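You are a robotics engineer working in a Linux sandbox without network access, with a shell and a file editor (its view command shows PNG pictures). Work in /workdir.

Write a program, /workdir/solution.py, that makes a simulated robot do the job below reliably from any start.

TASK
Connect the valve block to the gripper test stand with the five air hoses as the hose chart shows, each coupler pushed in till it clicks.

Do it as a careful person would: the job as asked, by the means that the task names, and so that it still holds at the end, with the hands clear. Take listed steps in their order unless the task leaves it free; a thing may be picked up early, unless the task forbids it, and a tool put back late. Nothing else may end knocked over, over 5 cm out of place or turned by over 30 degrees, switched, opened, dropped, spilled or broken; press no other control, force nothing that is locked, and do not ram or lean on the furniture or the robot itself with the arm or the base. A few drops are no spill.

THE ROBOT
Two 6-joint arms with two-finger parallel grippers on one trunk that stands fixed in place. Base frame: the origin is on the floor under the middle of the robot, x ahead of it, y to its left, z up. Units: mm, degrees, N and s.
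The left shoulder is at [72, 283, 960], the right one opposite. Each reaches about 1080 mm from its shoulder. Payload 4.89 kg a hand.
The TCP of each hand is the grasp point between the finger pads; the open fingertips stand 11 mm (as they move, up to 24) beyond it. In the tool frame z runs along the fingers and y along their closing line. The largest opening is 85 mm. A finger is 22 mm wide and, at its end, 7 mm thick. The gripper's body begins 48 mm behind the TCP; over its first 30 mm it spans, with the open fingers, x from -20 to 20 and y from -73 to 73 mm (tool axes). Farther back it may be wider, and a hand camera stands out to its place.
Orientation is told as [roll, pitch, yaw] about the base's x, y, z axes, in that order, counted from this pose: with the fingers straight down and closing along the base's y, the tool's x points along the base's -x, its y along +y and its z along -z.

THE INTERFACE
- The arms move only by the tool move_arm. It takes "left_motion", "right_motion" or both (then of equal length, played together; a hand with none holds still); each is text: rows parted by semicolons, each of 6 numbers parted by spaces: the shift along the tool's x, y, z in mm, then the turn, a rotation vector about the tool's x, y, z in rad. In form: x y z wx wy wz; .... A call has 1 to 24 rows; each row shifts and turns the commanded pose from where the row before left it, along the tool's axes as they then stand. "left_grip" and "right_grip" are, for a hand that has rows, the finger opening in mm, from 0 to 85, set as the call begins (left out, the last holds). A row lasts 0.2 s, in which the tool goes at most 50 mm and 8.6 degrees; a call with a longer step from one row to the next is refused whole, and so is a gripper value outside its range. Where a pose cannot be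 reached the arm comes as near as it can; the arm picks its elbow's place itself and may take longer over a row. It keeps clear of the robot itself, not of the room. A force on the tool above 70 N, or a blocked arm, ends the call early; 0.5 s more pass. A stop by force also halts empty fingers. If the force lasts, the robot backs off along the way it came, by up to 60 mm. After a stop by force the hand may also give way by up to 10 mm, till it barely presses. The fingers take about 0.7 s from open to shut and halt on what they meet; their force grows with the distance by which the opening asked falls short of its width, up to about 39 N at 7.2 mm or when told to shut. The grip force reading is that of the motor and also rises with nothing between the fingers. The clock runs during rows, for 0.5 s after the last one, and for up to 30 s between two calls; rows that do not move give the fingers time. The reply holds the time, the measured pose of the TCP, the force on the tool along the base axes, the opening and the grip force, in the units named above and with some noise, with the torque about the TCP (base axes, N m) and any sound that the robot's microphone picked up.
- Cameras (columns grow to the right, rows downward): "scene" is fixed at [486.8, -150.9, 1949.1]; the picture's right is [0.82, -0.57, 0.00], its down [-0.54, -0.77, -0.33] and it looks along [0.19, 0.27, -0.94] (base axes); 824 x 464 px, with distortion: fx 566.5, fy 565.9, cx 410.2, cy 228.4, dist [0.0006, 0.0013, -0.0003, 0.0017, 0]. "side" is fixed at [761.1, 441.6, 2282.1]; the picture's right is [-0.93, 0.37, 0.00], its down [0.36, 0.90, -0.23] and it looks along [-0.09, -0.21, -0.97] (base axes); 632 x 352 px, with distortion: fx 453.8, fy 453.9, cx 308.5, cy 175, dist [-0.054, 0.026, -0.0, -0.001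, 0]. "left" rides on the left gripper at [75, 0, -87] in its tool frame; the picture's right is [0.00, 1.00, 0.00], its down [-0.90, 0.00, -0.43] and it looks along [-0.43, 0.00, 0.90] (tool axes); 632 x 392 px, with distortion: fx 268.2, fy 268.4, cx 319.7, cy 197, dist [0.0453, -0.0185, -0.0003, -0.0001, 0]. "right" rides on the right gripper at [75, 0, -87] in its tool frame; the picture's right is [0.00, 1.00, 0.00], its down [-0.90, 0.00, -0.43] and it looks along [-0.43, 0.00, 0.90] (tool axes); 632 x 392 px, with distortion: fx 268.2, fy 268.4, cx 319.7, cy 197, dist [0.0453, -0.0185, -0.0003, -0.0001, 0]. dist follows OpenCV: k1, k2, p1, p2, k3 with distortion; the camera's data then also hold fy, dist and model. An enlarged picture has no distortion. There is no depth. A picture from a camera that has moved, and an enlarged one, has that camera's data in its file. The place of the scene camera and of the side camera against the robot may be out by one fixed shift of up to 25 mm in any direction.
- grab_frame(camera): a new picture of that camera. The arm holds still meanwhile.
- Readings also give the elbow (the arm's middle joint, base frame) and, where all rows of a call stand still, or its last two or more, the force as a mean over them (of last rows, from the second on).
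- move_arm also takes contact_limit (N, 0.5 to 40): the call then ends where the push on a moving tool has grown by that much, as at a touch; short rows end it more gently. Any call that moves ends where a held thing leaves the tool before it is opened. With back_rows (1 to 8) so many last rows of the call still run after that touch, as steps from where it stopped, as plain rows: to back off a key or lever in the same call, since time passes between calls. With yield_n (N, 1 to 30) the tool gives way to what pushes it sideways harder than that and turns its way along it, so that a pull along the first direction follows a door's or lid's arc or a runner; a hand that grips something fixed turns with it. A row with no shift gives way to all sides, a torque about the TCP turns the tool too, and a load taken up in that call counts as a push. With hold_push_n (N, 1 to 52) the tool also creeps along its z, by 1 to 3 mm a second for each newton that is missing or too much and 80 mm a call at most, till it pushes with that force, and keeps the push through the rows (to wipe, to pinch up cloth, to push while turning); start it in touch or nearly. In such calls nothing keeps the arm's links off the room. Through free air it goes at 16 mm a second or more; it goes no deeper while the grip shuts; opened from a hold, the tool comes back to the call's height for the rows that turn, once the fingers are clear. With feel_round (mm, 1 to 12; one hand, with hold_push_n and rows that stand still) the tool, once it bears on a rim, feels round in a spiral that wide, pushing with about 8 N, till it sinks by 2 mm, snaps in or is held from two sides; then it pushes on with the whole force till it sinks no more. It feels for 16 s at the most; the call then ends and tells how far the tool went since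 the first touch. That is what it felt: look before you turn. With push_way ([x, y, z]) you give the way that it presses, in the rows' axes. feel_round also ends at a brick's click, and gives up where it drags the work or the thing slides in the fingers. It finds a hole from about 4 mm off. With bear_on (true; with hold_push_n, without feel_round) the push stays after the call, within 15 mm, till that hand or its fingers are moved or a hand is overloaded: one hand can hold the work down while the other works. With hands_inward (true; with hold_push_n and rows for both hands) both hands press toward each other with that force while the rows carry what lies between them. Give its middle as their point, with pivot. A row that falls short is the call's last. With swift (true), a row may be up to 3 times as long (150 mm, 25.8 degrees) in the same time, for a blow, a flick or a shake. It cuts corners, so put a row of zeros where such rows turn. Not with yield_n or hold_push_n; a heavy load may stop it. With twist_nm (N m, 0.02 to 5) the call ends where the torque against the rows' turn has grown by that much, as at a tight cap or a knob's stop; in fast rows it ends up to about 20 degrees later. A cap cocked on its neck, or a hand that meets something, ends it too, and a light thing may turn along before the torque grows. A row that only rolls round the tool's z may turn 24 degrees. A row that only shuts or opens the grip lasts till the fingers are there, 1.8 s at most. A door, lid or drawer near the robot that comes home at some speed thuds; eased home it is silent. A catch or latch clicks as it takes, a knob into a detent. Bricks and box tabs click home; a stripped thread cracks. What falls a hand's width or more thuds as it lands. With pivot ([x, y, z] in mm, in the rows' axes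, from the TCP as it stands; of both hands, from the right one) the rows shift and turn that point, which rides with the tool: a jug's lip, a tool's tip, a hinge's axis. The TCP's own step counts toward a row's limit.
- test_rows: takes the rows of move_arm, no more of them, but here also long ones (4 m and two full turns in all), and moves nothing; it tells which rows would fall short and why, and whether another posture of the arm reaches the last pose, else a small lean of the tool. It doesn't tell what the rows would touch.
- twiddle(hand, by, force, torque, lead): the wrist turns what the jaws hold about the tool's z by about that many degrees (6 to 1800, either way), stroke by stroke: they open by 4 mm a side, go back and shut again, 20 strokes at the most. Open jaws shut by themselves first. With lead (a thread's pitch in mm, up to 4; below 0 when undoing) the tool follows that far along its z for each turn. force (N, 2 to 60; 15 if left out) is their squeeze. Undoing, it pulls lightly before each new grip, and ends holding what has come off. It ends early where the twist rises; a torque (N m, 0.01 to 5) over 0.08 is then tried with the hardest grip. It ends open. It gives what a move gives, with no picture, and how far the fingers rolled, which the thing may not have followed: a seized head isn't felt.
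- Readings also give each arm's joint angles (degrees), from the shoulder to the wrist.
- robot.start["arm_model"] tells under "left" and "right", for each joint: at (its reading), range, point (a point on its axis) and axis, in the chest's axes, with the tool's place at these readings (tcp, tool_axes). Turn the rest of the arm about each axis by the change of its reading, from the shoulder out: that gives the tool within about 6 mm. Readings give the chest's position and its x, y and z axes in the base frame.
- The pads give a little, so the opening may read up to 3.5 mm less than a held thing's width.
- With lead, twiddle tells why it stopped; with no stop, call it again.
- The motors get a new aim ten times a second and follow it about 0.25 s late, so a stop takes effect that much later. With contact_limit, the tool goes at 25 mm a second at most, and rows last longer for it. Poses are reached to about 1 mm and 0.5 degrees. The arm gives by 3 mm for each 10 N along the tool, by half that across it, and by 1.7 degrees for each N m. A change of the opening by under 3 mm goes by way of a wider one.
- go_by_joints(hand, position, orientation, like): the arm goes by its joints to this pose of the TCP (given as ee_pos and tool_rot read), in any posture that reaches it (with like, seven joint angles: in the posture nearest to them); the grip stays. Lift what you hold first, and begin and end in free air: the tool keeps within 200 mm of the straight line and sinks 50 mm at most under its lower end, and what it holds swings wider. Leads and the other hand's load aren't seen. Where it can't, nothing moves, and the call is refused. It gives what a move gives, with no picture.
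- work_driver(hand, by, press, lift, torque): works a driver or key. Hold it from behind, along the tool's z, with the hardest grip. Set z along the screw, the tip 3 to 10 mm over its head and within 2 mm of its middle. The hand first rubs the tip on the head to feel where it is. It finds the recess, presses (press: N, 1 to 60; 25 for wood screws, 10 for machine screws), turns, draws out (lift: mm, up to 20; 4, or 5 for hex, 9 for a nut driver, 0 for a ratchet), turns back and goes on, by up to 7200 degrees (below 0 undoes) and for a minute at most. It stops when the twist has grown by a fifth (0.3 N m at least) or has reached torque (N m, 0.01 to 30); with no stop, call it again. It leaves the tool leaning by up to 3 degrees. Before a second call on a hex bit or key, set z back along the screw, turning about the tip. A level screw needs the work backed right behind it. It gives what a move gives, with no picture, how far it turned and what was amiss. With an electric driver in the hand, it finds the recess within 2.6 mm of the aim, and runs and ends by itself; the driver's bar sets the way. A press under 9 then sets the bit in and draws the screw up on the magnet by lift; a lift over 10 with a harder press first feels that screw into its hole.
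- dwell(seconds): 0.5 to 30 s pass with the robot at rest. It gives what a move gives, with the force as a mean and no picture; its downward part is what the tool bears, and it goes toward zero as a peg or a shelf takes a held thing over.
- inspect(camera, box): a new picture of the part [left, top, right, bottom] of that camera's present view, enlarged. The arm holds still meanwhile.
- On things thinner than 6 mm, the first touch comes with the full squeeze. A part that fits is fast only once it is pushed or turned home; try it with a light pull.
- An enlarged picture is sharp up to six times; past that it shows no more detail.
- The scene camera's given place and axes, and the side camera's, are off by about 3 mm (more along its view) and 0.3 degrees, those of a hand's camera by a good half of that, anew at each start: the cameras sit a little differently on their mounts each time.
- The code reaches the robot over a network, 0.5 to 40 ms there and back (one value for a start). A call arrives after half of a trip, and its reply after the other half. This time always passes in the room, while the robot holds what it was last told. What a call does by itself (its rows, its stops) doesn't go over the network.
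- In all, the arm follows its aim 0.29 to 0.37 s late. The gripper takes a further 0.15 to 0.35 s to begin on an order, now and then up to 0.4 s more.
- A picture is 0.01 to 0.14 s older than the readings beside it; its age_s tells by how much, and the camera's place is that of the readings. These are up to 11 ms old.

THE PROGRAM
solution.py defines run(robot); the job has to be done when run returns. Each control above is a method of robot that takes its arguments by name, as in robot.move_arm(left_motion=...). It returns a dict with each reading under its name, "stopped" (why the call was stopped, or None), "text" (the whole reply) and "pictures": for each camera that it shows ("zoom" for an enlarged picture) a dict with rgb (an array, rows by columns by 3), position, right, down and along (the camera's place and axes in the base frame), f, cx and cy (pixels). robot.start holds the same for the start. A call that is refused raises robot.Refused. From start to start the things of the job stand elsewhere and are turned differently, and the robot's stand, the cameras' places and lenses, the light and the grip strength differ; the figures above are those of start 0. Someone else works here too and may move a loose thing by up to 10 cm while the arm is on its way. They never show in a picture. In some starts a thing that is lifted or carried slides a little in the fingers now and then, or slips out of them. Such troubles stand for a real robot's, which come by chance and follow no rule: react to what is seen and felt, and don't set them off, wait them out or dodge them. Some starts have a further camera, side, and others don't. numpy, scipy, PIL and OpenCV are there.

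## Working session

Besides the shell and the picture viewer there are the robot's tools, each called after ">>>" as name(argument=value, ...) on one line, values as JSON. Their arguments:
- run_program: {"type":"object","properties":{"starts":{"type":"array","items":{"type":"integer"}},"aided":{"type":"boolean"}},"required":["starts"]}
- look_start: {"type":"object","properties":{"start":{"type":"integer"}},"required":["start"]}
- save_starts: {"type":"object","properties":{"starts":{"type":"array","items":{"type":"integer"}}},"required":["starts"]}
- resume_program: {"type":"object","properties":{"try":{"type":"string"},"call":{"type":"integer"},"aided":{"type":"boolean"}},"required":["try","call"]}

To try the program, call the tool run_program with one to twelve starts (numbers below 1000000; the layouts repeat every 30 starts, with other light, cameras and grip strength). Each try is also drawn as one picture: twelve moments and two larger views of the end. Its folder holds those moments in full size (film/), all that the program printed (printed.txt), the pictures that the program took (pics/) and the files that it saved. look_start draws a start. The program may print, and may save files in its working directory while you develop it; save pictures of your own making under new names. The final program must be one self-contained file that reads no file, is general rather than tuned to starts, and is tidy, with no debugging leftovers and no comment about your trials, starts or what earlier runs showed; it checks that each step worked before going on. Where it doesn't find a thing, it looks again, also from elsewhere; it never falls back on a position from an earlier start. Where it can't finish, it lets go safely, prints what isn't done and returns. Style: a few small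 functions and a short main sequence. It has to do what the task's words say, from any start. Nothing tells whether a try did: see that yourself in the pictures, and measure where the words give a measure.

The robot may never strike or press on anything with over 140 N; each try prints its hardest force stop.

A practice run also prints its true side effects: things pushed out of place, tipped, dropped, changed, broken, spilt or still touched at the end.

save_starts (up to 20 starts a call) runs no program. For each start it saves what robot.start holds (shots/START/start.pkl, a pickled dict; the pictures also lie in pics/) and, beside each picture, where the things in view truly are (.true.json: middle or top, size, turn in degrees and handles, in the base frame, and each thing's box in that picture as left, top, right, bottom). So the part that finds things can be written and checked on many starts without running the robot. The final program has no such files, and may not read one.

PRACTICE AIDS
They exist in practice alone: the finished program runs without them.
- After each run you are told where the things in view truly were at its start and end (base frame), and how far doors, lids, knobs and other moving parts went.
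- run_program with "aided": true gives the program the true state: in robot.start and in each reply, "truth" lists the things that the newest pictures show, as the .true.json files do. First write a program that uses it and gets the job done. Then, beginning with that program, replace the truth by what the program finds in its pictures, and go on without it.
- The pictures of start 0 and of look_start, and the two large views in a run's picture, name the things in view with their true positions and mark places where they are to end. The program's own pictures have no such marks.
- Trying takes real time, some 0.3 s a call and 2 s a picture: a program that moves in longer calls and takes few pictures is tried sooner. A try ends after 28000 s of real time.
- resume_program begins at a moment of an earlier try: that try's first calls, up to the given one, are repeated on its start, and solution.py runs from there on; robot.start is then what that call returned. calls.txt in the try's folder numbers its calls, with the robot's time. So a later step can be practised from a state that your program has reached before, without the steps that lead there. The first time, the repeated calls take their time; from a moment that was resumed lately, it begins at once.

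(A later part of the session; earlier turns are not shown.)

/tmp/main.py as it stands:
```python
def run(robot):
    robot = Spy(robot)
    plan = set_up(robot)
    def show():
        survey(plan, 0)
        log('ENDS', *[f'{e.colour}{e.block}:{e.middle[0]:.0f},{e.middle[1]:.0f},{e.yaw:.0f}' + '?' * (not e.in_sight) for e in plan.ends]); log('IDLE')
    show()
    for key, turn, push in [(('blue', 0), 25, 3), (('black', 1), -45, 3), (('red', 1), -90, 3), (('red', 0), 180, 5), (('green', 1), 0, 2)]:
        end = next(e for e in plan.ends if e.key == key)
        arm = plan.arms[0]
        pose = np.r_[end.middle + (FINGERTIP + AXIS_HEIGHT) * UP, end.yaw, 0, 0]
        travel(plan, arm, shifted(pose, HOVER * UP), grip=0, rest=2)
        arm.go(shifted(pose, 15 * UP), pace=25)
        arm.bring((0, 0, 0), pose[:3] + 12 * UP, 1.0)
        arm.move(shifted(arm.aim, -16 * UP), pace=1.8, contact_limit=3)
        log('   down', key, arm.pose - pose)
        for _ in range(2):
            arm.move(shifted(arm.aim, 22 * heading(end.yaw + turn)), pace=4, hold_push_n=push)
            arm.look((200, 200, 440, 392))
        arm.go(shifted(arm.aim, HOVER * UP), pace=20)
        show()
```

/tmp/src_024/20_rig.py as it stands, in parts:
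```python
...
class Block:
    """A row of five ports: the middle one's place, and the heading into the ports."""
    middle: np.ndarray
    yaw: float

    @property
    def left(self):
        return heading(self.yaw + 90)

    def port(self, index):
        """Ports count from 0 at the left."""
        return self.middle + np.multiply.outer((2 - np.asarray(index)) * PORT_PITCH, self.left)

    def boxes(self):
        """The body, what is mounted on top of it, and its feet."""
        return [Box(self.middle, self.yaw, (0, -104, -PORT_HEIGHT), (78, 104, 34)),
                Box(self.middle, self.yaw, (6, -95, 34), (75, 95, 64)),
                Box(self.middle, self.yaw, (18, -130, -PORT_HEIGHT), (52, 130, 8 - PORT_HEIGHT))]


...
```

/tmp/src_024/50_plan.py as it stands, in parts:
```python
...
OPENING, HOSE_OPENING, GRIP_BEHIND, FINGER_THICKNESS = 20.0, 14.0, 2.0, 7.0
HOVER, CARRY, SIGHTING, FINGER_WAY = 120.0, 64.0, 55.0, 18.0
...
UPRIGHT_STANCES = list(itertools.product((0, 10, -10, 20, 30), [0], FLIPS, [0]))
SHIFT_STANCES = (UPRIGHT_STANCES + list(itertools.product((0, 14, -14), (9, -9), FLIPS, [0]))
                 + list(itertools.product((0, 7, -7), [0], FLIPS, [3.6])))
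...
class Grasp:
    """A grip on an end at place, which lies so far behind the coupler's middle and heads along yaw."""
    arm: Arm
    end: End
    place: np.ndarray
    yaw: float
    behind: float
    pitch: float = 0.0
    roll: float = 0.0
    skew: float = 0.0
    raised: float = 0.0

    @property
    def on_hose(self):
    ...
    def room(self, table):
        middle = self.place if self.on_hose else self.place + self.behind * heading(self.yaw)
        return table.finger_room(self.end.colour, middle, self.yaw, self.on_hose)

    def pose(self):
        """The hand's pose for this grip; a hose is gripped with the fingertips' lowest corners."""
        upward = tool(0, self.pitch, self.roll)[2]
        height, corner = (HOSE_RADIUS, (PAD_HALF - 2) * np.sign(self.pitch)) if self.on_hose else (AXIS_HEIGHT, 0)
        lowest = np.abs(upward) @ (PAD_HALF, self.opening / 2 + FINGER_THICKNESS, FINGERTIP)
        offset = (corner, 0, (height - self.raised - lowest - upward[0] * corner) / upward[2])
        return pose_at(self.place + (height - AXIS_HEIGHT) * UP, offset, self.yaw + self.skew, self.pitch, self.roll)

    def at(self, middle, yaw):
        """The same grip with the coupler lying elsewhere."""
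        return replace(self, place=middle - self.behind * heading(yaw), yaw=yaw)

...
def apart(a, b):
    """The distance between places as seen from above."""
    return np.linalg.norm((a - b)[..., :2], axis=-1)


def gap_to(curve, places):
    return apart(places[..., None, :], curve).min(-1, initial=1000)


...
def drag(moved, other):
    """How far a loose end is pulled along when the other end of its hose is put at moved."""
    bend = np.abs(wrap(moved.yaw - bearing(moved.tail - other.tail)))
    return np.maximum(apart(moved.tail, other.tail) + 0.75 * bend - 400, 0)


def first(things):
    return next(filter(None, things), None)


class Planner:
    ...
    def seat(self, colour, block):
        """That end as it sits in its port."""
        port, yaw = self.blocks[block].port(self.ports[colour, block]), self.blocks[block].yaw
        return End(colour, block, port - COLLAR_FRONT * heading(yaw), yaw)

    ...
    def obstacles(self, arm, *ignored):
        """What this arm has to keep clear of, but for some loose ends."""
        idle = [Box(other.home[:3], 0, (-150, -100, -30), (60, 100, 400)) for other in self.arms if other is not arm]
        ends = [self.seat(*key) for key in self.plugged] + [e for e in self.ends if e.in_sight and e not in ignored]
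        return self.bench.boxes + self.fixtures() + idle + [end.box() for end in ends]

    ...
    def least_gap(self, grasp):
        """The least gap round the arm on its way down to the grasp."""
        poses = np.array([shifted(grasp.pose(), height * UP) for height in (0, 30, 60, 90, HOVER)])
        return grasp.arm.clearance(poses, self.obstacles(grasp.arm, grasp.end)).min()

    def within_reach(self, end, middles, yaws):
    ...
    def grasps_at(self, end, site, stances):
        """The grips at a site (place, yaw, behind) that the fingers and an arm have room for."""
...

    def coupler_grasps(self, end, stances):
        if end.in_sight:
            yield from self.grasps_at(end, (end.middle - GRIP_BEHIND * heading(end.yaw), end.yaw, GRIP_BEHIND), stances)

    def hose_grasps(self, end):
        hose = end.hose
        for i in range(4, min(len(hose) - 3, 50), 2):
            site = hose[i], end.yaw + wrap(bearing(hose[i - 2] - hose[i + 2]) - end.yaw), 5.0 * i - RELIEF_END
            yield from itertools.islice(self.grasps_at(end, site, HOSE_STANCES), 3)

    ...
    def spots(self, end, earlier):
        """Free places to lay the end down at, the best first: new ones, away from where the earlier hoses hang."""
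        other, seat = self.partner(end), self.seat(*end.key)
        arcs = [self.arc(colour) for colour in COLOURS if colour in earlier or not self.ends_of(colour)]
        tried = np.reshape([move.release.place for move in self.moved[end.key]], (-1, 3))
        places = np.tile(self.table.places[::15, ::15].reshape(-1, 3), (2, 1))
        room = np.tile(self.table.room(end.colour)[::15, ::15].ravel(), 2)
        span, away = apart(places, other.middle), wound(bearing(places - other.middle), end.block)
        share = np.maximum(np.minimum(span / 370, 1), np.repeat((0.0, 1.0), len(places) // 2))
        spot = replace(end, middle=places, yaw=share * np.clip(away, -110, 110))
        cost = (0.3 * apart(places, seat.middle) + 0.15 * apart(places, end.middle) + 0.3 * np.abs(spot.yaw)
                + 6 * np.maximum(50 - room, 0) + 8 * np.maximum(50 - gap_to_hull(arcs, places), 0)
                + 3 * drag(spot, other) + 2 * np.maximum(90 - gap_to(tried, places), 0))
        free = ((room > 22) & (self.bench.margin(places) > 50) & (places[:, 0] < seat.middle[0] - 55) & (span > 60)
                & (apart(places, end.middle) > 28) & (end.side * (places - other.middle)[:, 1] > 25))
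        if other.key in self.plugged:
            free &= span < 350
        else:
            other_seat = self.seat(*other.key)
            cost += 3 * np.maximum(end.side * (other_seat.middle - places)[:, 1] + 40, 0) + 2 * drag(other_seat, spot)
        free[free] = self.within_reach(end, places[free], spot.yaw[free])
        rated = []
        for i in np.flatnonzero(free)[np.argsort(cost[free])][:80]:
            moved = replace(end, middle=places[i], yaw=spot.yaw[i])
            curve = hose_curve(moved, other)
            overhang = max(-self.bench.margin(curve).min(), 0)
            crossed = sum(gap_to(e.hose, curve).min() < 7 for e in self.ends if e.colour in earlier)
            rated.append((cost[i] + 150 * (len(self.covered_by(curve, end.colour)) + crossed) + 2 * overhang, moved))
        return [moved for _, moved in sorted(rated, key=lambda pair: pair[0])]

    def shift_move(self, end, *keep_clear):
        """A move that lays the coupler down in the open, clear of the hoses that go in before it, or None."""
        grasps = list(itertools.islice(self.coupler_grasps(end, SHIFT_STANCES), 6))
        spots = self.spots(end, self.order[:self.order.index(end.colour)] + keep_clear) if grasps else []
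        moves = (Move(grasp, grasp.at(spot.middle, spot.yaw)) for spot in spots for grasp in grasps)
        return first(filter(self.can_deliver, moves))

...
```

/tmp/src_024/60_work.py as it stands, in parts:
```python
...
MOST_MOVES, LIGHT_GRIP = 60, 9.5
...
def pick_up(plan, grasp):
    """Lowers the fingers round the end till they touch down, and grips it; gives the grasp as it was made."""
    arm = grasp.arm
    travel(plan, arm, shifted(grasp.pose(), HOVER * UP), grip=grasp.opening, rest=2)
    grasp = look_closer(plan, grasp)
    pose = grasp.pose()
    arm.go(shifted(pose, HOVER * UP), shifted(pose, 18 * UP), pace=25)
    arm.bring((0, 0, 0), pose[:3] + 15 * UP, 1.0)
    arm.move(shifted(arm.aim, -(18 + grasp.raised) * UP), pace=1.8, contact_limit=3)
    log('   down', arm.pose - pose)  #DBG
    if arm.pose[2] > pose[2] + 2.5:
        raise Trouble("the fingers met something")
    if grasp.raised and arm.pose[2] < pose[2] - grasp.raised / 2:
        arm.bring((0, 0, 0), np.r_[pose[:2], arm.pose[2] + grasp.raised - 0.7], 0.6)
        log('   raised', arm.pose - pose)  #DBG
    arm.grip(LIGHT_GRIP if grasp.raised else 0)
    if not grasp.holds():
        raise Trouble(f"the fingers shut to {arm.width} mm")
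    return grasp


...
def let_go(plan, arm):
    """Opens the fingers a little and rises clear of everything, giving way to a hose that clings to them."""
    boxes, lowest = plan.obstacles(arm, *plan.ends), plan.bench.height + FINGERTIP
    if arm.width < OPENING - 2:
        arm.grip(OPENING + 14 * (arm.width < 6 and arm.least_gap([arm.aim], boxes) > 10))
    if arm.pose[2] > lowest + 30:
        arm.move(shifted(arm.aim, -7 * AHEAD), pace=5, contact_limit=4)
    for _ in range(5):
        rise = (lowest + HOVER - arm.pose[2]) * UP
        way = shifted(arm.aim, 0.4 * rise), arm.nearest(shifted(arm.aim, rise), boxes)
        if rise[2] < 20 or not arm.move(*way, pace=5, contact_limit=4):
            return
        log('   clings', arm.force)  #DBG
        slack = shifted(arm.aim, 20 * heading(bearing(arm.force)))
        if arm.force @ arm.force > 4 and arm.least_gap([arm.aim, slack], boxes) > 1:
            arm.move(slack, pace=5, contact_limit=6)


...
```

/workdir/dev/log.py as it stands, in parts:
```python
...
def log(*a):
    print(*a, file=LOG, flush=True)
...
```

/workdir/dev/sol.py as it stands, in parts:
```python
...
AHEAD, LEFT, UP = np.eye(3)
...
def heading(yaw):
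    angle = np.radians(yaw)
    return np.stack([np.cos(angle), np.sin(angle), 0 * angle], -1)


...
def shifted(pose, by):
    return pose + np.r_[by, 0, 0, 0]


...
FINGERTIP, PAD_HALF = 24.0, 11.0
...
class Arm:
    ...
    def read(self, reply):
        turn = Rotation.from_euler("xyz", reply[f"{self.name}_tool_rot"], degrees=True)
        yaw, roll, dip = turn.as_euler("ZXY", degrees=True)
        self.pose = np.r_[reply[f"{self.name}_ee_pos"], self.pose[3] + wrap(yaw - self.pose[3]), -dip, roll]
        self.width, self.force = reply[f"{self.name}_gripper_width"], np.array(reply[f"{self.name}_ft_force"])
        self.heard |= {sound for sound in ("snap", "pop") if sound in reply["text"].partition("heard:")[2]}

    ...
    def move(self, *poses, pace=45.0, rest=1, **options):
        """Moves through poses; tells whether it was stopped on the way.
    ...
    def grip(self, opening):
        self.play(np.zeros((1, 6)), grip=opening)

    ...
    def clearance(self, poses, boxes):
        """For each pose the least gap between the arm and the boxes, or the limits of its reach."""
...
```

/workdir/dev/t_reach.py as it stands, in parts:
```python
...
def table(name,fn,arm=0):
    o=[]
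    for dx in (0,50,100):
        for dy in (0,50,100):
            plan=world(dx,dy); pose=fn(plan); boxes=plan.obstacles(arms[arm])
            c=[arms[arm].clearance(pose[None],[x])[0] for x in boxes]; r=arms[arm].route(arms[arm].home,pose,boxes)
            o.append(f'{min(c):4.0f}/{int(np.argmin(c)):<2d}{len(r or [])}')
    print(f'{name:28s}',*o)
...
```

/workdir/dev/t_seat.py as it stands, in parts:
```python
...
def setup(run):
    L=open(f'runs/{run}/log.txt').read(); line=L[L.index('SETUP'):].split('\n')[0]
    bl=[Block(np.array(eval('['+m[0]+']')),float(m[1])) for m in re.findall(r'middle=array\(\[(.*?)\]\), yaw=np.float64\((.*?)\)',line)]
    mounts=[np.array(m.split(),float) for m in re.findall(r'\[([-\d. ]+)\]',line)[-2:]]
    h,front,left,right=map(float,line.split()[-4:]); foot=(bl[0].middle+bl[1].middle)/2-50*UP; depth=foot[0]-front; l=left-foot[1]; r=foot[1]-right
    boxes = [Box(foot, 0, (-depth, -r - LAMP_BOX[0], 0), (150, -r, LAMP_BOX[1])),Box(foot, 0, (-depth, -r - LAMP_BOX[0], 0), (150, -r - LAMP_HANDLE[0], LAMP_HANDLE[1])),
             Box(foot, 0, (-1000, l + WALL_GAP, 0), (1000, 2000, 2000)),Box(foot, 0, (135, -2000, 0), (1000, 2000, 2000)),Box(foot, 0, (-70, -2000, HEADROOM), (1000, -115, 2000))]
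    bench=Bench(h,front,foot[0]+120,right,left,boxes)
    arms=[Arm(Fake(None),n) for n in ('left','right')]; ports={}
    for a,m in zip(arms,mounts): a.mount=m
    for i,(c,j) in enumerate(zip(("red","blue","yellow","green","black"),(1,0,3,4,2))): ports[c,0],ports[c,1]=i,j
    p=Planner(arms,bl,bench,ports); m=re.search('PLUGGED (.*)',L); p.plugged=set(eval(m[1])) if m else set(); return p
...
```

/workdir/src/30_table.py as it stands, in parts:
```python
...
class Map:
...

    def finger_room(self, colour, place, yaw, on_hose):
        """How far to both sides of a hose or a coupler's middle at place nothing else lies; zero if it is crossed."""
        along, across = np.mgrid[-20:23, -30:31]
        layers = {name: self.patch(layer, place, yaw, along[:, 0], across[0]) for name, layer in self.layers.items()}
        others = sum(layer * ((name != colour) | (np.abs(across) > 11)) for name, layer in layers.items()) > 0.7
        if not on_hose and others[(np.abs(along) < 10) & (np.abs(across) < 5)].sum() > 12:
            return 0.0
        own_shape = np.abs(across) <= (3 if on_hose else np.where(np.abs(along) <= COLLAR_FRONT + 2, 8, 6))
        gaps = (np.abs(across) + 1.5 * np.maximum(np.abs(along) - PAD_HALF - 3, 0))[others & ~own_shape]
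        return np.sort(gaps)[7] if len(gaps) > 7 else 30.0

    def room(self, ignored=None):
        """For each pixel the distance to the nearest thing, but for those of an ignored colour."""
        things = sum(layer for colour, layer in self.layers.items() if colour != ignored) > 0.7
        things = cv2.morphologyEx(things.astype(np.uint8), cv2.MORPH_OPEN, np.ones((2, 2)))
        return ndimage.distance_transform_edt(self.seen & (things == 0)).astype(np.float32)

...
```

View /workdir/v/x.png

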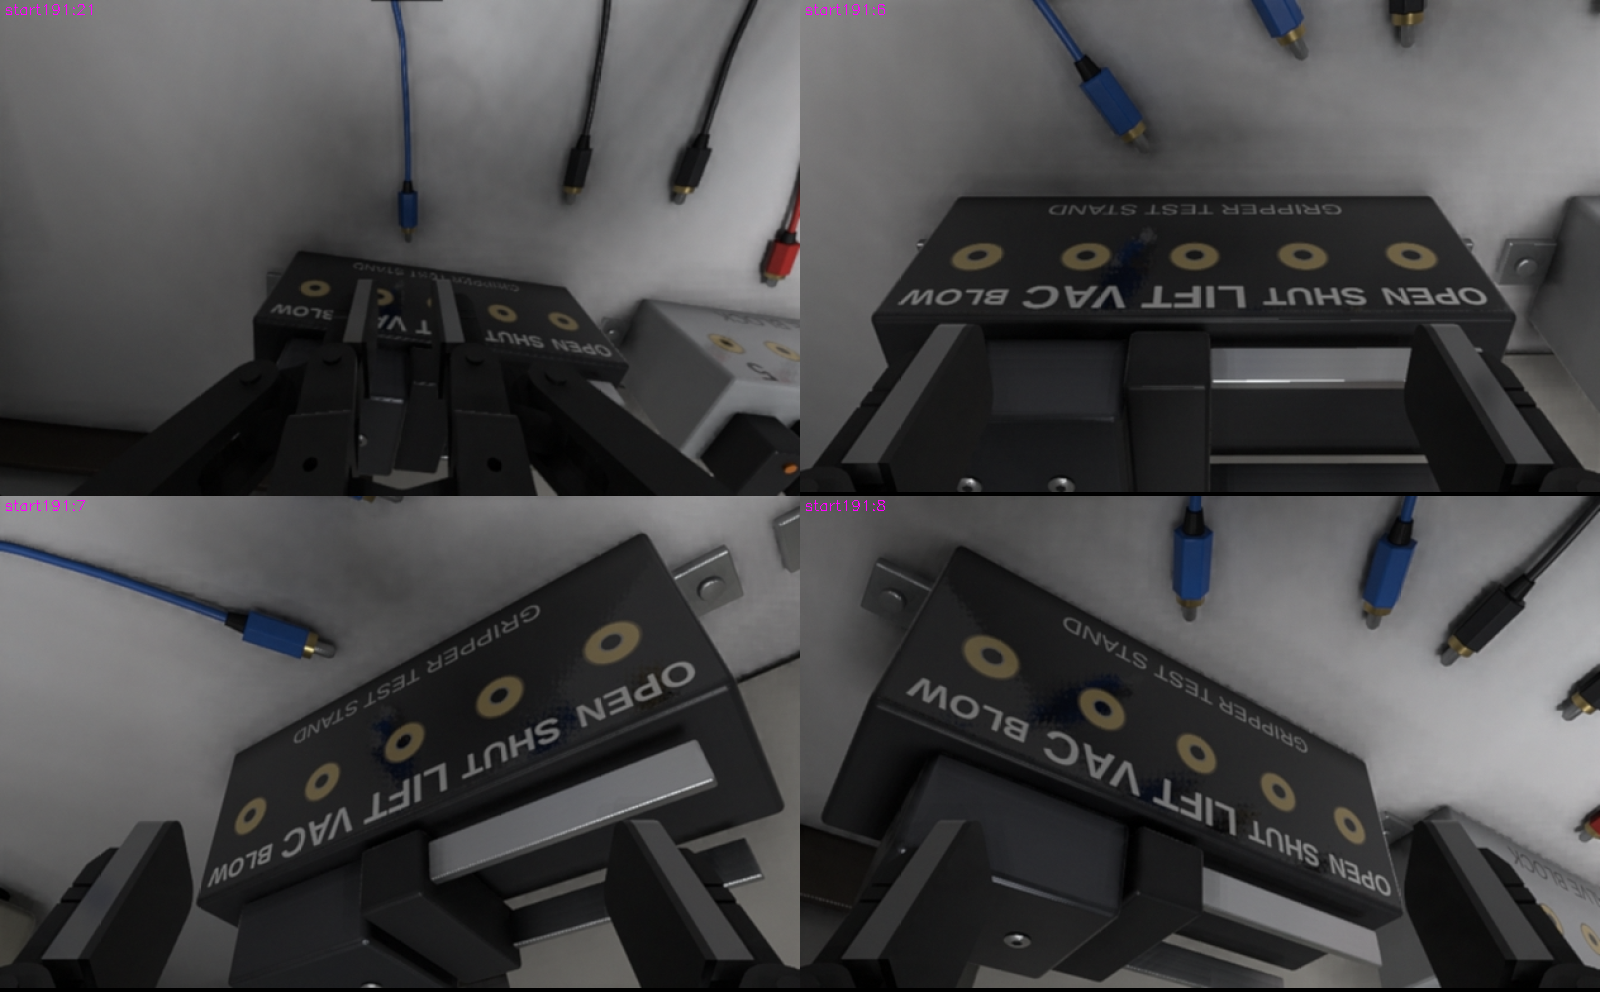

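```bash
cd /workdir; cat > dev/st_shift.py <<'E'
import glob,re,numpy as np
def ends(l): return {m[0]:np.array(m[1:],float) for m in re.findall(r'(\w+):(-?\d+),(-?\d+),(-?\d+)(?!\d*\?)',l)}
rows=[]
for f in sorted(glob.glob('runs/02[1-46-9]*/log.txt')+glob.glob('runs/03*/log.txt')):
    L=[l for l in open(f).read().split('\n') if l.startswith(('ENDS','MOVE','TROUBLE'))]
    for i,l in enumerate(L[:-1]):
        if l.startswith('MOVE') and 'behind 2.0' in l and 'to None' not in l and L[i+1].startswith('ENDS') and 'crowd' not in l:
            c,b=eval(re.search(r"\(.*?\)",l)[0]); k=c+str(b); A,B=ends(L[i-1]),ends(L[i+1])
            if k not in A or k not in B: continue
            to=np.array(re.findall(r'-?\d+\.?\d*',l.split('array(')[1])[:4],float); a=A[k]; h=np.array([np.cos(np.radians(a[2])),np.sin(np.radians(a[2]))])
            mid=a[:2]-180*h; pushed=180-np.linalg.norm(to[:2]-mid)
            oth=max([np.linalg.norm(A[x][:2]-B[x][:2]) for x in A if x in B and not x.startswith(c)],default=0)
            p=c+str(1-b); par=np.linalg.norm(A[p][:2]-B[p][:2]) if p in A and p in B else 0
            rows.append((pushed,np.linalg.norm(B[k][:2]-to[:2]),oth,par,f[5:17],l.split()[1],k))
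R=np.array([r[:4] for r in rows])
for lo,hi in [(-999,0),(0,40),(40,70),(70,100),(100,130),(130,200)]:
    s=R[(R[:,0]>=lo)&(R[:,0]<hi)]; print(lo,hi,len(s),'miss>30',(s[:,1]>30).sum(),'others>30',(s[:,2]>30).sum(),'partner>40',(s[:,3]>40).sum())
for r in sorted(rows,reverse=True)[:25]: print(*np.round(r[:4]),*r[4:])
E
python dev/st_shift.py; python - <<'E'
import re
p='/workdir/dev/t_seat.py'; s=open(p).read()
s=s.replace(r"yaw=np.float64\((.*?)\)'",r"yaw=(?:np.float64\()?(.*?)\)'"); open(p,'w').write(s)
E
```

```text
-999 0 174 miss>30 27 others>30 7 partner>40 6
0 40 31 miss>30 2 others>30 1 partner>40 0
40 70 24 miss>30 7 others>30 2 partner>40 1
70 100 19 miss>30 6 others>30 1 partner>40 1
100 130 18 miss>30 7 others>30 2 partner>40 2
130 200 5 miss>30 3 others>30 1 partner>40 2
149.0 2.0 2.0 11.0 024_start173 8 yellow0
148.0 50.0 1.0 19.0 022_start159 7 blue1
142.0 48.0 110.0 125.0 024_start171 0 blue0
141.0 13.0 0.0 81.0 021_start146 0 red1
139.0 69.0 1.0 4.0 022_start176 0 red1
128.0 73.0 1.0 1.0 023_start156 2 blue0
126.0 85.0 1.0 0.0 024_start200 8 blue1
126.0 3.0 1.0 10.0 021_start120 10 yellow0
126.0 2.0 1.0 14.0 024_start193 11 yellow0
124.0 39.0 111.0 12.0 022_start159 3 blue1
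121.0 60.0 15.0 6.0 023_start161 11 blue1
121.0 14.0 4.0 26.0 023_start161 16 red1
121.0 192.0 1.0 0.0 022_start179 13 blue1
119.0 39.0 1.0 4.0 024_start193 0 blue1
116.0 29.0 1.0 5.0 023_start163 0 blue1
115.0 1.0 1.0 13.0 022_start150 11 yellow0
110.0 36.0 15.0 66.0 024_start173 3 red0
106.0 2.0 1.0 4.0 022_start176 12 yellow0
104.0 10.0 0.0 2.0 021_start129 11 yellow1
103.0 12.0 104.0 8.0 021_start135 7 red0
103.0 2.0 1.0 0.0 022_start172 12 blue1
100.0 26.0 0.0 66.0 024_start193 7 blue1
100.0 5.0 1.0 1.0 024_start200 0 blue1
99.0 4.0 2.0 6.0 022_start170 0 blue1
98.0 87.0 1.0 3.0 022_start170 4 blue0
```

```bash
cd /workdir; python - <<'E'
def sub(p,a,b):
    s=open(p).read(); assert s.count(a)==1,(p,a,s.count(a)); open(p,'w').write(s.replace(a,b))
P='src/50_plan.py'; W='src/60_work.py'; T='src/30_table.py'
sub('src/20_rig.py',"(75, 95, 64)","(75, 95, 72)")
sub(T,'''    def finger_room(self, colour, place, yaw, on_hose):
        """How far to both sides of a hose or a coupler's middle at place nothing else lies; zero if it is crossed."""
        along, across = np.mgrid[-20:23, -30:31]
''','''    def finger_room(self, colour, place, yaw, on_hose, ahead):
        """How far to both sides nothing else lies, so far ahead of a hose or a coupler's middle at place.

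        A coupler that is crossed by a hose has no room.
        """
        along, across = np.mgrid[-20:23 + int(ahead), -30:31]
''')
sub(T,"1.5 * np.maximum(np.abs(along) - PAD_HALF - 3, 0))","1.5 * np.maximum(np.abs(along - ahead) - PAD_HALF - 3, 0))")
sub(P,'''    """A grip on an end at place, which lies so far behind the coupler's middle and heads along yaw."""
''','''    """A grip on an end at place, which lies so far behind the coupler's middle and heads along yaw.

    Fingers that come down ahead of the coupler run in along the table, which parts it from a neighbour.
    """
''')
sub(P,'''    @property
    def slant(self):''','''    @property
    def run_in(self):
        return max(-self.behind - 10, 0)

    @property
    def slant(self):''')
sub(P,"return table.finger_room(self.end.colour, middle, self.yaw, self.on_hose)","return table.finger_room(self.end.colour, middle, self.yaw, self.on_hose, max(-self.behind, 0))")
sub(P,"place=middle - self.behind * heading(yaw), yaw=yaw)","place=middle - (self.behind + self.run_in) * heading(yaw), yaw=yaw)")
sub(P,'''    def coupler_grasps(self, end, stances):
        if end.in_sight:
            yield from self.grasps_at(end, (end.middle - GRIP_BEHIND * heading(end.yaw), end.yaw, GRIP_BEHIND), stances)
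''','''    def coupler_grasps(self, end, stances, behind=GRIP_BEHIND):
        if end.in_sight:
            yield from self.grasps_at(end, (end.middle - behind * heading(end.yaw), end.yaw, behind), stances)
''')
sub(P,"min(len(hose) - 3, 50), 2)","min(len(hose) - 3, 64), 2)")
sub(P,'''        grasps = list(itertools.islice(self.coupler_grasps(end, SHIFT_STANCES), 6))
''','''        sites = [(SHIFT_STANCES, GRIP_BEHIND), (UPRIGHT_STANCES, -24), (UPRIGHT_STANCES, -40)]
        grasps = list(itertools.islice((grasp for site in sites for grasp in self.coupler_grasps(end, *site)), 6))
''')
sub(P,'''                + 3 * drag(spot, other) + 2 * np.maximum(90 - gap_to(tried, places), 0))
''','''                + 3 * drag(spot, other) + 2 * np.maximum(90 - gap_to(tried, places), 0)
                + 2.5 * np.maximum(110 - apart(places, end.middle - 180 * heading(end.yaw)), 0))
''')
sub(P,'''        """Free places to lay the end down at, the best first: new ones, away from where the earlier hoses hang."""
''','''        """Free places to lay the end down at, the best first.

        Good ones are new, away from where the earlier hoses will hang, and not straight back along its own hose.
        """
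''')
sub(W,'''    arm.grip(LIGHT_GRIP if grasp.raised else 0)
''','''    if grasp.run_in:
        arm.move(shifted(arm.aim, 1.5 * UP - grasp.run_in * heading(grasp.yaw)), pace=3, contact_limit=5)
        log('   ran in', arm.pose - pose)  #DBG
    arm.grip(LIGHT_GRIP if grasp.raised else 0)
''')
sub(W,"arm.grip(OPENING + 14 * (arm.width < 6 and arm.least_gap([arm.aim], boxes) > 10))","arm.grip(OPENING + 14 * (arm.least_gap([arm.aim], boxes) > 12))")
E
./mk.sh; cat > /tmp/x.py <<'E'
import sys; sys.path.insert(0,'dev')
from replay import *
plan=setup('024_start191'); a=plan.arms[0]
for key in [('red',0),('black',0),('blue',1),('green',1)]:
  for pitch in (6,14):
    s=plan.seat(*key); g=Grasp(a,s,s.middle-2*AHEAD,0,2,pitch); print(key,pitch,a.least_gap([g.pose()],plan.obstacles(a)).round(1))
E
python /tmp/x.py; python dev/rechoose.py 4 470 024_start171:0,1,2,3,6,10,16,28 023_start161:6,8,9,10 024_start200:15 024_start191:1 024_start173:8 022_start176:0 2>&1
```

```text
('red', 0) 6 3.5
('red', 0) 14 7.3
('black', 0) 6 3.5
('black', 0) 14 7.3
('blue', 1) 6 3.5
('blue', 1) 14 7.3
('green', 1) 6 3.5
('green', 1) 14 7.3
71:0 ('blue', 0) left s p0 sk0 h64  ('black', 'red', 'blue', 'yellow', 'green') 0.5
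71:1 ('blue', 0) left s p0 sk0 h64  ('black', 'red', 'blue', 'yellow', 'green') 0.6
71:2 ('blue', 0) left s p0 sk0 h64  ('black', 'red', 'blue', 'yellow', 'green') 0.6
71:3 ('blue', 0) left r p0 sk0 h64  ('black', 'red', 'blue', 'yellow', 'green') 0.3
71:6 ('blue', 0) left r p0 sk0 h64  ('black', 'red', 'blue', 'yellow', 'green') 0.3
71:10 ('black', 1) right s p30 sk180 h64  ('black', 'red', 'blue', 'yellow', 'green') 0.8
71:16 ('black', 1) left s p0 sk0 h64  ('black', 'red', 'blue', 'yellow', 'green') 0.4
71:28 ('black', 1) left s p0 sk0 h64  ('black', 'blue', 'yellow', 'green') 0.4
61:6 ('red', 0) left s p10 sk0 h64  ('blue', 'red', 'yellow', 'green') 0.6
61:8 ('blue', 0) left s p0 sk0 h64  ('blue', 'red', 'yellow', 'green') 0.5
61:9 ('blue', 0) left s p0 sk0 h64  ('blue', 'red', 'yellow', 'green') 0.5
61:10 ('blue', 0) left r p0 sk0 h64  ('blue', 'yellow', 'red', 'green') 0.4
00:15 ('green', 1) left s p0 sk0 h64  ('green',) 1.1
91:1 ('blue', 1) left s p10 sk0 h64  ('black', 'red', 'blue', 'yellow', 'green') 0.5
73:8 ('yellow', 0) right s p0 sk0 h64  ('yellow', 'red', 'green') 0.5
76:0 ('red', 1) left s p0 sk0 h64  ('black', 'blue', 'red', 'yellow', 'green') 0.4
```

View /workdir/v/x.png

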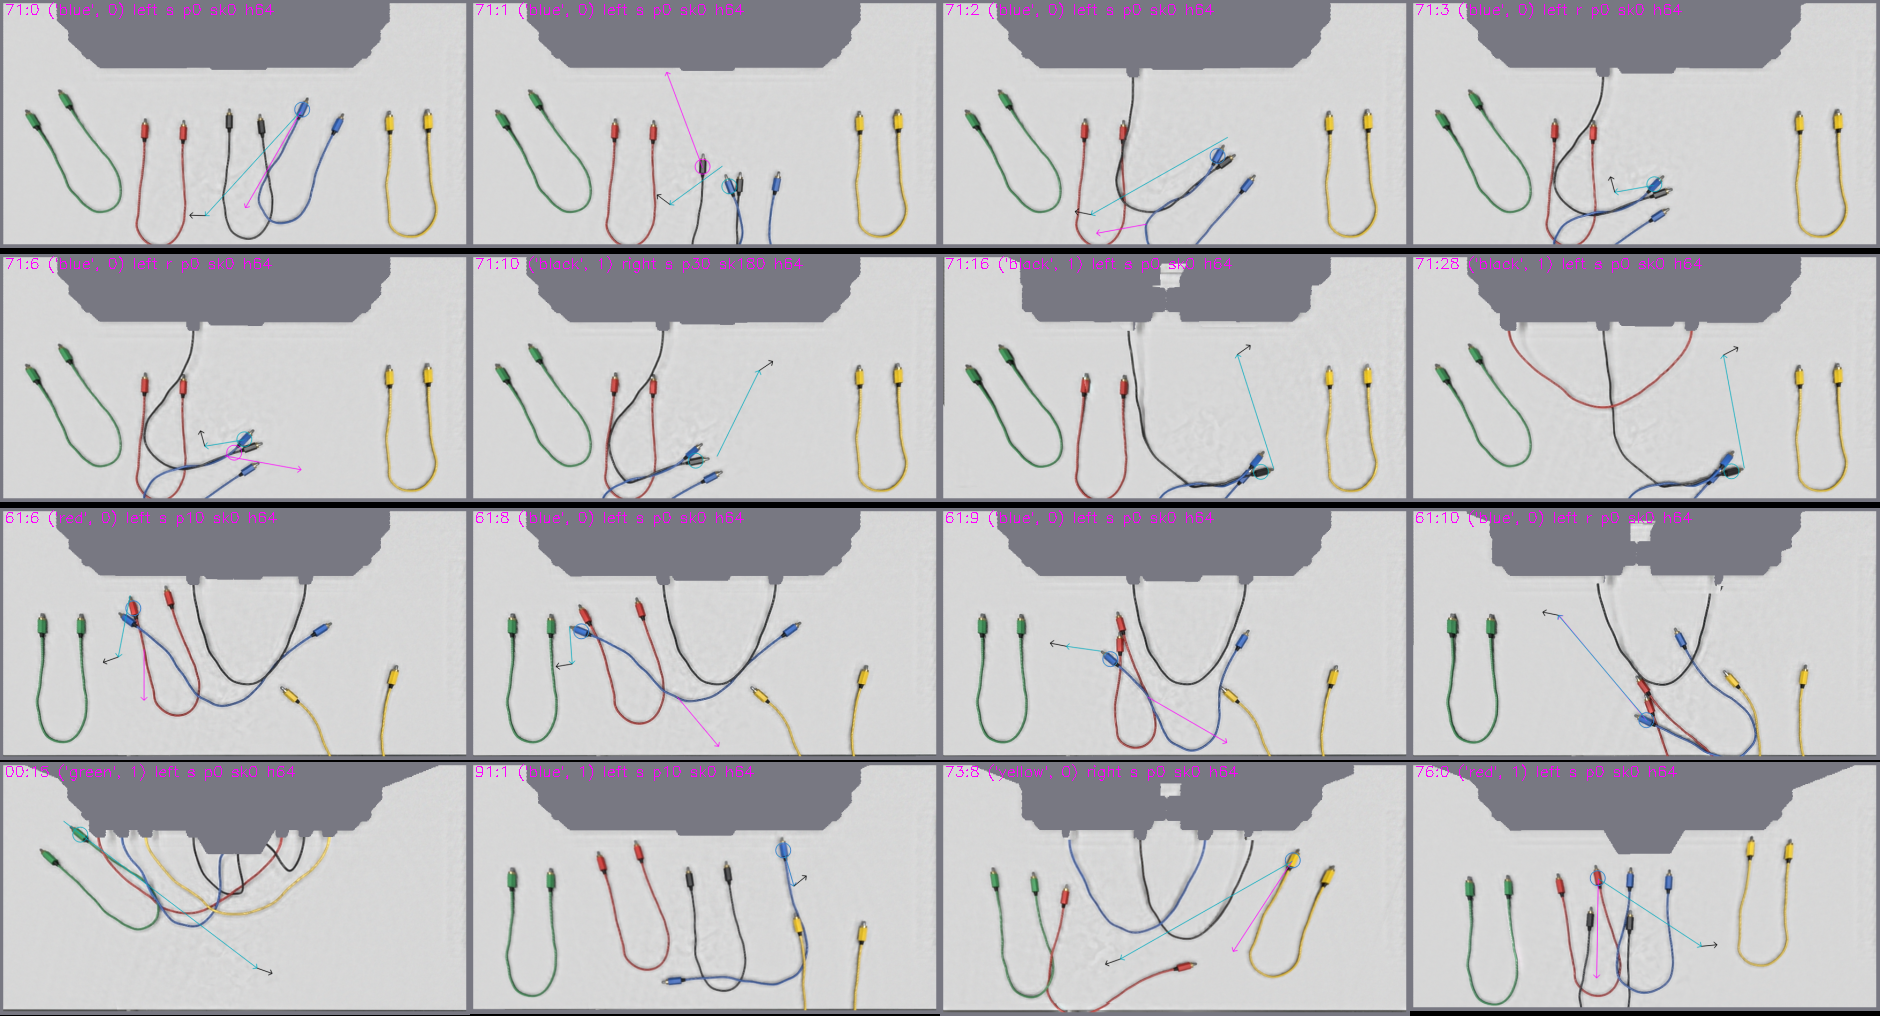

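```bash
cd /workdir; python - <<'E'
def sub(p,a,b):
    s=open(p).read(); assert s.count(a)==1,(p,a,s.count(a)); open(p,'w').write(s.replace(a,b))
P='src/50_plan.py'; W='src/60_work.py'
sub(P,'''        """The least gap round the arm on its way down to the grasp."""
        poses = np.array([shifted(grasp.pose(), height * UP) for height in (0, 30, 60, 90, HOVER)])
        return grasp.arm.clearance(poses, self.obstacles(grasp.arm, grasp.end)).min()
''','''        """The least gap round the arm on its way to the grasp; running in, it may nudge loose ends."""
        arm, pose = grasp.arm, grasp.pose()
        poses = np.array([shifted(pose, height * UP) for height in (0, 30, 60, 90, HOVER)])
        gap = arm.clearance(poses, self.obstacles(arm, grasp.end)).min()
        if grasp.run_in:
            ran_in = shifted(pose, -grasp.run_in * heading(grasp.yaw))
            gap = min(gap, arm.least_gap([ran_in], self.obstacles(arm, *self.ends)))
        return gap
''')
E
./mk.sh; for k in 2 10 16; do python dev/mkresume.py 024_start171 $k > /tmp/res.py; done; echo "MOST_MOVES = 7" > /tmp/main.py; ./mk.sh /tmp/res.py /tmp/main.py
```

```text
# resume 024_start171 at call 67
# resume 024_start171 at call 145
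# resume 024_start171 at call 187
```

>>> resume_program(try="024_start171", call=67)

```text
start 171: the program ran to its end; ended at 383 s after 111 calls; force stops 0; side effects: none; picture: runs/026_start171/film.png
truly, at the start (base frame, mm): green air hose middle [600.0, 340.0, 863.0]; green coupler middle [690.0, 438.0, 866.0], turned -58.0 degrees; green coupler middle [728.0, 376.0, 866.0], turned -58.0 degrees; red air hose middle [541.0, 197.0, 863.0]; red coupler middle [671.0, 227.0, 866.0], turned -93.0 degrees; red coupler middle [668.0, 156.0, 866.0], turned -93.0 degrees; black air hose middle [557.0, 36.0, 863.0]; black coupler middle [689.0, 70.0, 866.0], turned -90.0 degrees; black coupler middle [679.0, 10.0, 866.0], turned -83.0 degrees; blue air hose middle [580.0, -48.0, 864.0]; blue coupler middle [711.0, -68.0, 866.0], turned -114.0 degrees; blue coupler middle [682.0, -133.0, 866.0], turned -116.0 degrees; yellow air hose middle [559.0, -272.0, 863.0]; yellow coupler middle [685.0, -230.0, 866.0], turned -87.0 degrees; yellow coupler middle [689.0, -302.0, 866.0], turned -87.0 degrees
truly, at the end (base frame, mm): green air hose middle [600.0, 340.0, 863.0]; green coupler middle [690.0, 438.0, 866.0], turned -58.0 degrees; green coupler middle [728.0, 376.0, 866.0], turned -58.0 degrees; red air hose middle [681.0, 135.0, 888.0]; red coupler middle [782.0, 290.0, 910.0], turned -90.0 degrees; red coupler middle [782.0, -20.0, 910.0], turned -90.0 degrees; black air hose middle [662.0, 44.0, 885.0]; black coupler middle [782.0, 130.0, 910.0], turned -90.0 degrees; black coupler middle [782.0, -60.0, 910.0], turned -90.0 degrees; blue air hose middle [550.0, 29.0, 865.0]; blue coupler middle [576.0, 48.0, 868.0],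 turned -5.0 degrees; blue coupler middle [570.0, -82.0, 866.0], turned -149.0 degrees; yellow air hose middle [559.0, -272.0, 863.0]; yellow coupler middle [685.0, -230.0, 866.0], turned -87.0 degrees; yellow coupler middle [689.0, -302.0, 866.0], turned -87.0 degrees; beige lamp supply middle [690.0, -480.0, 1015.0], turned -90.0 degrees
Stopped, as too many moves went wrong.  Not plugged in: blue at the test stand, blue at the valve block, green at the test stand, green at the valve block, yellow at the test stand, yellow at the valve block.
```

>>> resume_program(try="024_start171", call=145)

```text
start 171: the program ran to its end; ended at 540 s after 100 calls; force stops 0; side effects: none; picture: runs/027_start171/film.png
truly, at the start (base frame, mm): green air hose middle [600.0, 340.0, 863.0]; green coupler middle [690.0, 438.0, 866.0], turned -58.0 degrees; green coupler middle [728.0, 376.0, 866.0], turned -58.0 degrees; red air hose middle [541.0, 197.0, 863.0]; red coupler middle [671.0, 227.0, 866.0], turned -93.0 degrees; red coupler middle [668.0, 156.0, 866.0], turned -93.0 degrees; black air hose middle [557.0, 36.0, 863.0]; black coupler middle [689.0, 70.0, 866.0], turned -90.0 degrees; black coupler middle [679.0, 10.0, 866.0], turned -83.0 degrees; blue air hose middle [580.0, -48.0, 864.0]; blue coupler middle [711.0, -68.0, 866.0], turned -114.0 degrees; blue coupler middle [682.0, -133.0, 866.0], turned -116.0 degrees; yellow air hose middle [559.0, -272.0, 863.0]; yellow coupler middle [685.0, -230.0, 866.0], turned -87.0 degrees; yellow coupler middle [689.0, -302.0, 866.0], turned -87.0 degrees
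truly, at the end (base frame, mm): green air hose middle [600.0, 340.0, 863.0]; green coupler middle [690.0, 438.0, 866.0], turned -58.0 degrees; green coupler middle [728.0, 376.0, 866.0], turned -58.0 degrees; red air hose middle [540.0, 196.0, 863.0]; red coupler middle [669.0, 228.0, 866.0], turned -92.0 degrees; red coupler middle [667.0, 155.0, 866.0], turned -91.0 degrees; black air hose middle [612.0, 55.0, 876.0]; black coupler middle [782.0, 130.0, 910.0], turned -90.0 degrees; black coupler middle [668.0, -69.0, 867.0], turned -109.0 degrees; blue air hose middle [474.0, -5.0, 787.0]; blue coupler middle [625.0, -66.0, 867.0], turned 58.0 degrees; blue coupler middle [445.0, 3.0, 581.0], turned -179.0 degrees; yellow air hose middle [559.0, -272.0, 863.0]; yellow coupler middle [685.0, -230.0, 866.0], turned -87.0 degrees; yellow coupler middle [689.0, -302.0, 866.0], turned -87.0 degrees; beige lamp supply middle [690.0, -480.0, 1015.0], turned -90.0 degrees
Stopped, as too many moves went wrong.  Not plugged in: black at the test stand, blue at the test stand, blue at the valve block, green at the test stand, green at the valve block, red at the test stand, red at the valve block, yellow at the test stand, yellow at the valve block.
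```

>>> resume_program(try="024_start171", call=187)

```text
start 171: the program ran to its end; ended at 669 s after 112 calls; force stops 0; side effects: none; picture: runs/028_start171/film.png
truly, at the start (base frame, mm): green air hose middle [600.0, 340.0, 863.0]; green coupler middle [690.0, 438.0, 866.0], turned -58.0 degrees; green coupler middle [728.0, 376.0, 866.0], turned -58.0 degrees; red air hose middle [541.0, 197.0, 863.0]; red coupler middle [671.0, 227.0, 866.0], turned -93.0 degrees; red coupler middle [668.0, 156.0, 866.0], turned -93.0 degrees; black air hose middle [557.0, 36.0, 863.0]; black coupler middle [689.0, 70.0, 866.0], turned -90.0 degrees; black coupler middle [679.0, 10.0, 866.0], turned -83.0 degrees; blue air hose middle [580.0, -48.0, 864.0]; blue coupler middle [711.0, -68.0, 866.0], turned -114.0 degrees; blue coupler middle [682.0, -133.0, 866.0], turned -116.0 degrees; yellow air hose middle [559.0, -272.0, 863.0]; yellow coupler middle [685.0, -230.0, 866.0], turned -87.0 degrees; yellow coupler middle [689.0, -302.0, 866.0], turned -87.0 degrees
truly, at the end (base frame, mm): green air hose middle [600.0, 340.0, 863.0]; green coupler middle [690.0, 438.0, 866.0], turned -58.0 degrees; green coupler middle [728.0, 376.0, 866.0], turned -58.0 degrees; red air hose middle [538.0, 198.0, 863.0]; red coupler middle [671.0, 228.0, 866.0], turned -94.0 degrees; red coupler middle [662.0, 157.0, 866.0], turned -95.0 degrees; black air hose middle [602.0, 205.0, 876.0]; black coupler middle [782.0, 130.0, 910.0], turned -90.0 degrees; black coupler middle [537.0, 116.0, 866.0], turned -170.0 degrees; blue air hose middle [461.0, 283.0, 786.0]; blue coupler middle [545.0, 147.0, 870.0], turned -147.0 degrees; blue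 coupler middle [445.0, 305.0, 580.0], turned 143.0 degrees; yellow air hose middle [559.0, -272.0, 863.0]; yellow coupler middle [685.0, -230.0, 866.0], turned -87.0 degrees; yellow coupler middle [689.0, -302.0, 866.0], turned -87.0 degrees; beige lamp supply middle [690.0, -480.0, 1015.0], turned -90.0 degrees
Stopped, as too many moves went wrong.  Not plugged in: black at the test stand, blue at the test stand, blue at the valve block, green at the test stand, green at the valve block, red at the test stand, red at the valve block, yellow at the test stand, yellow at the valve block.
```

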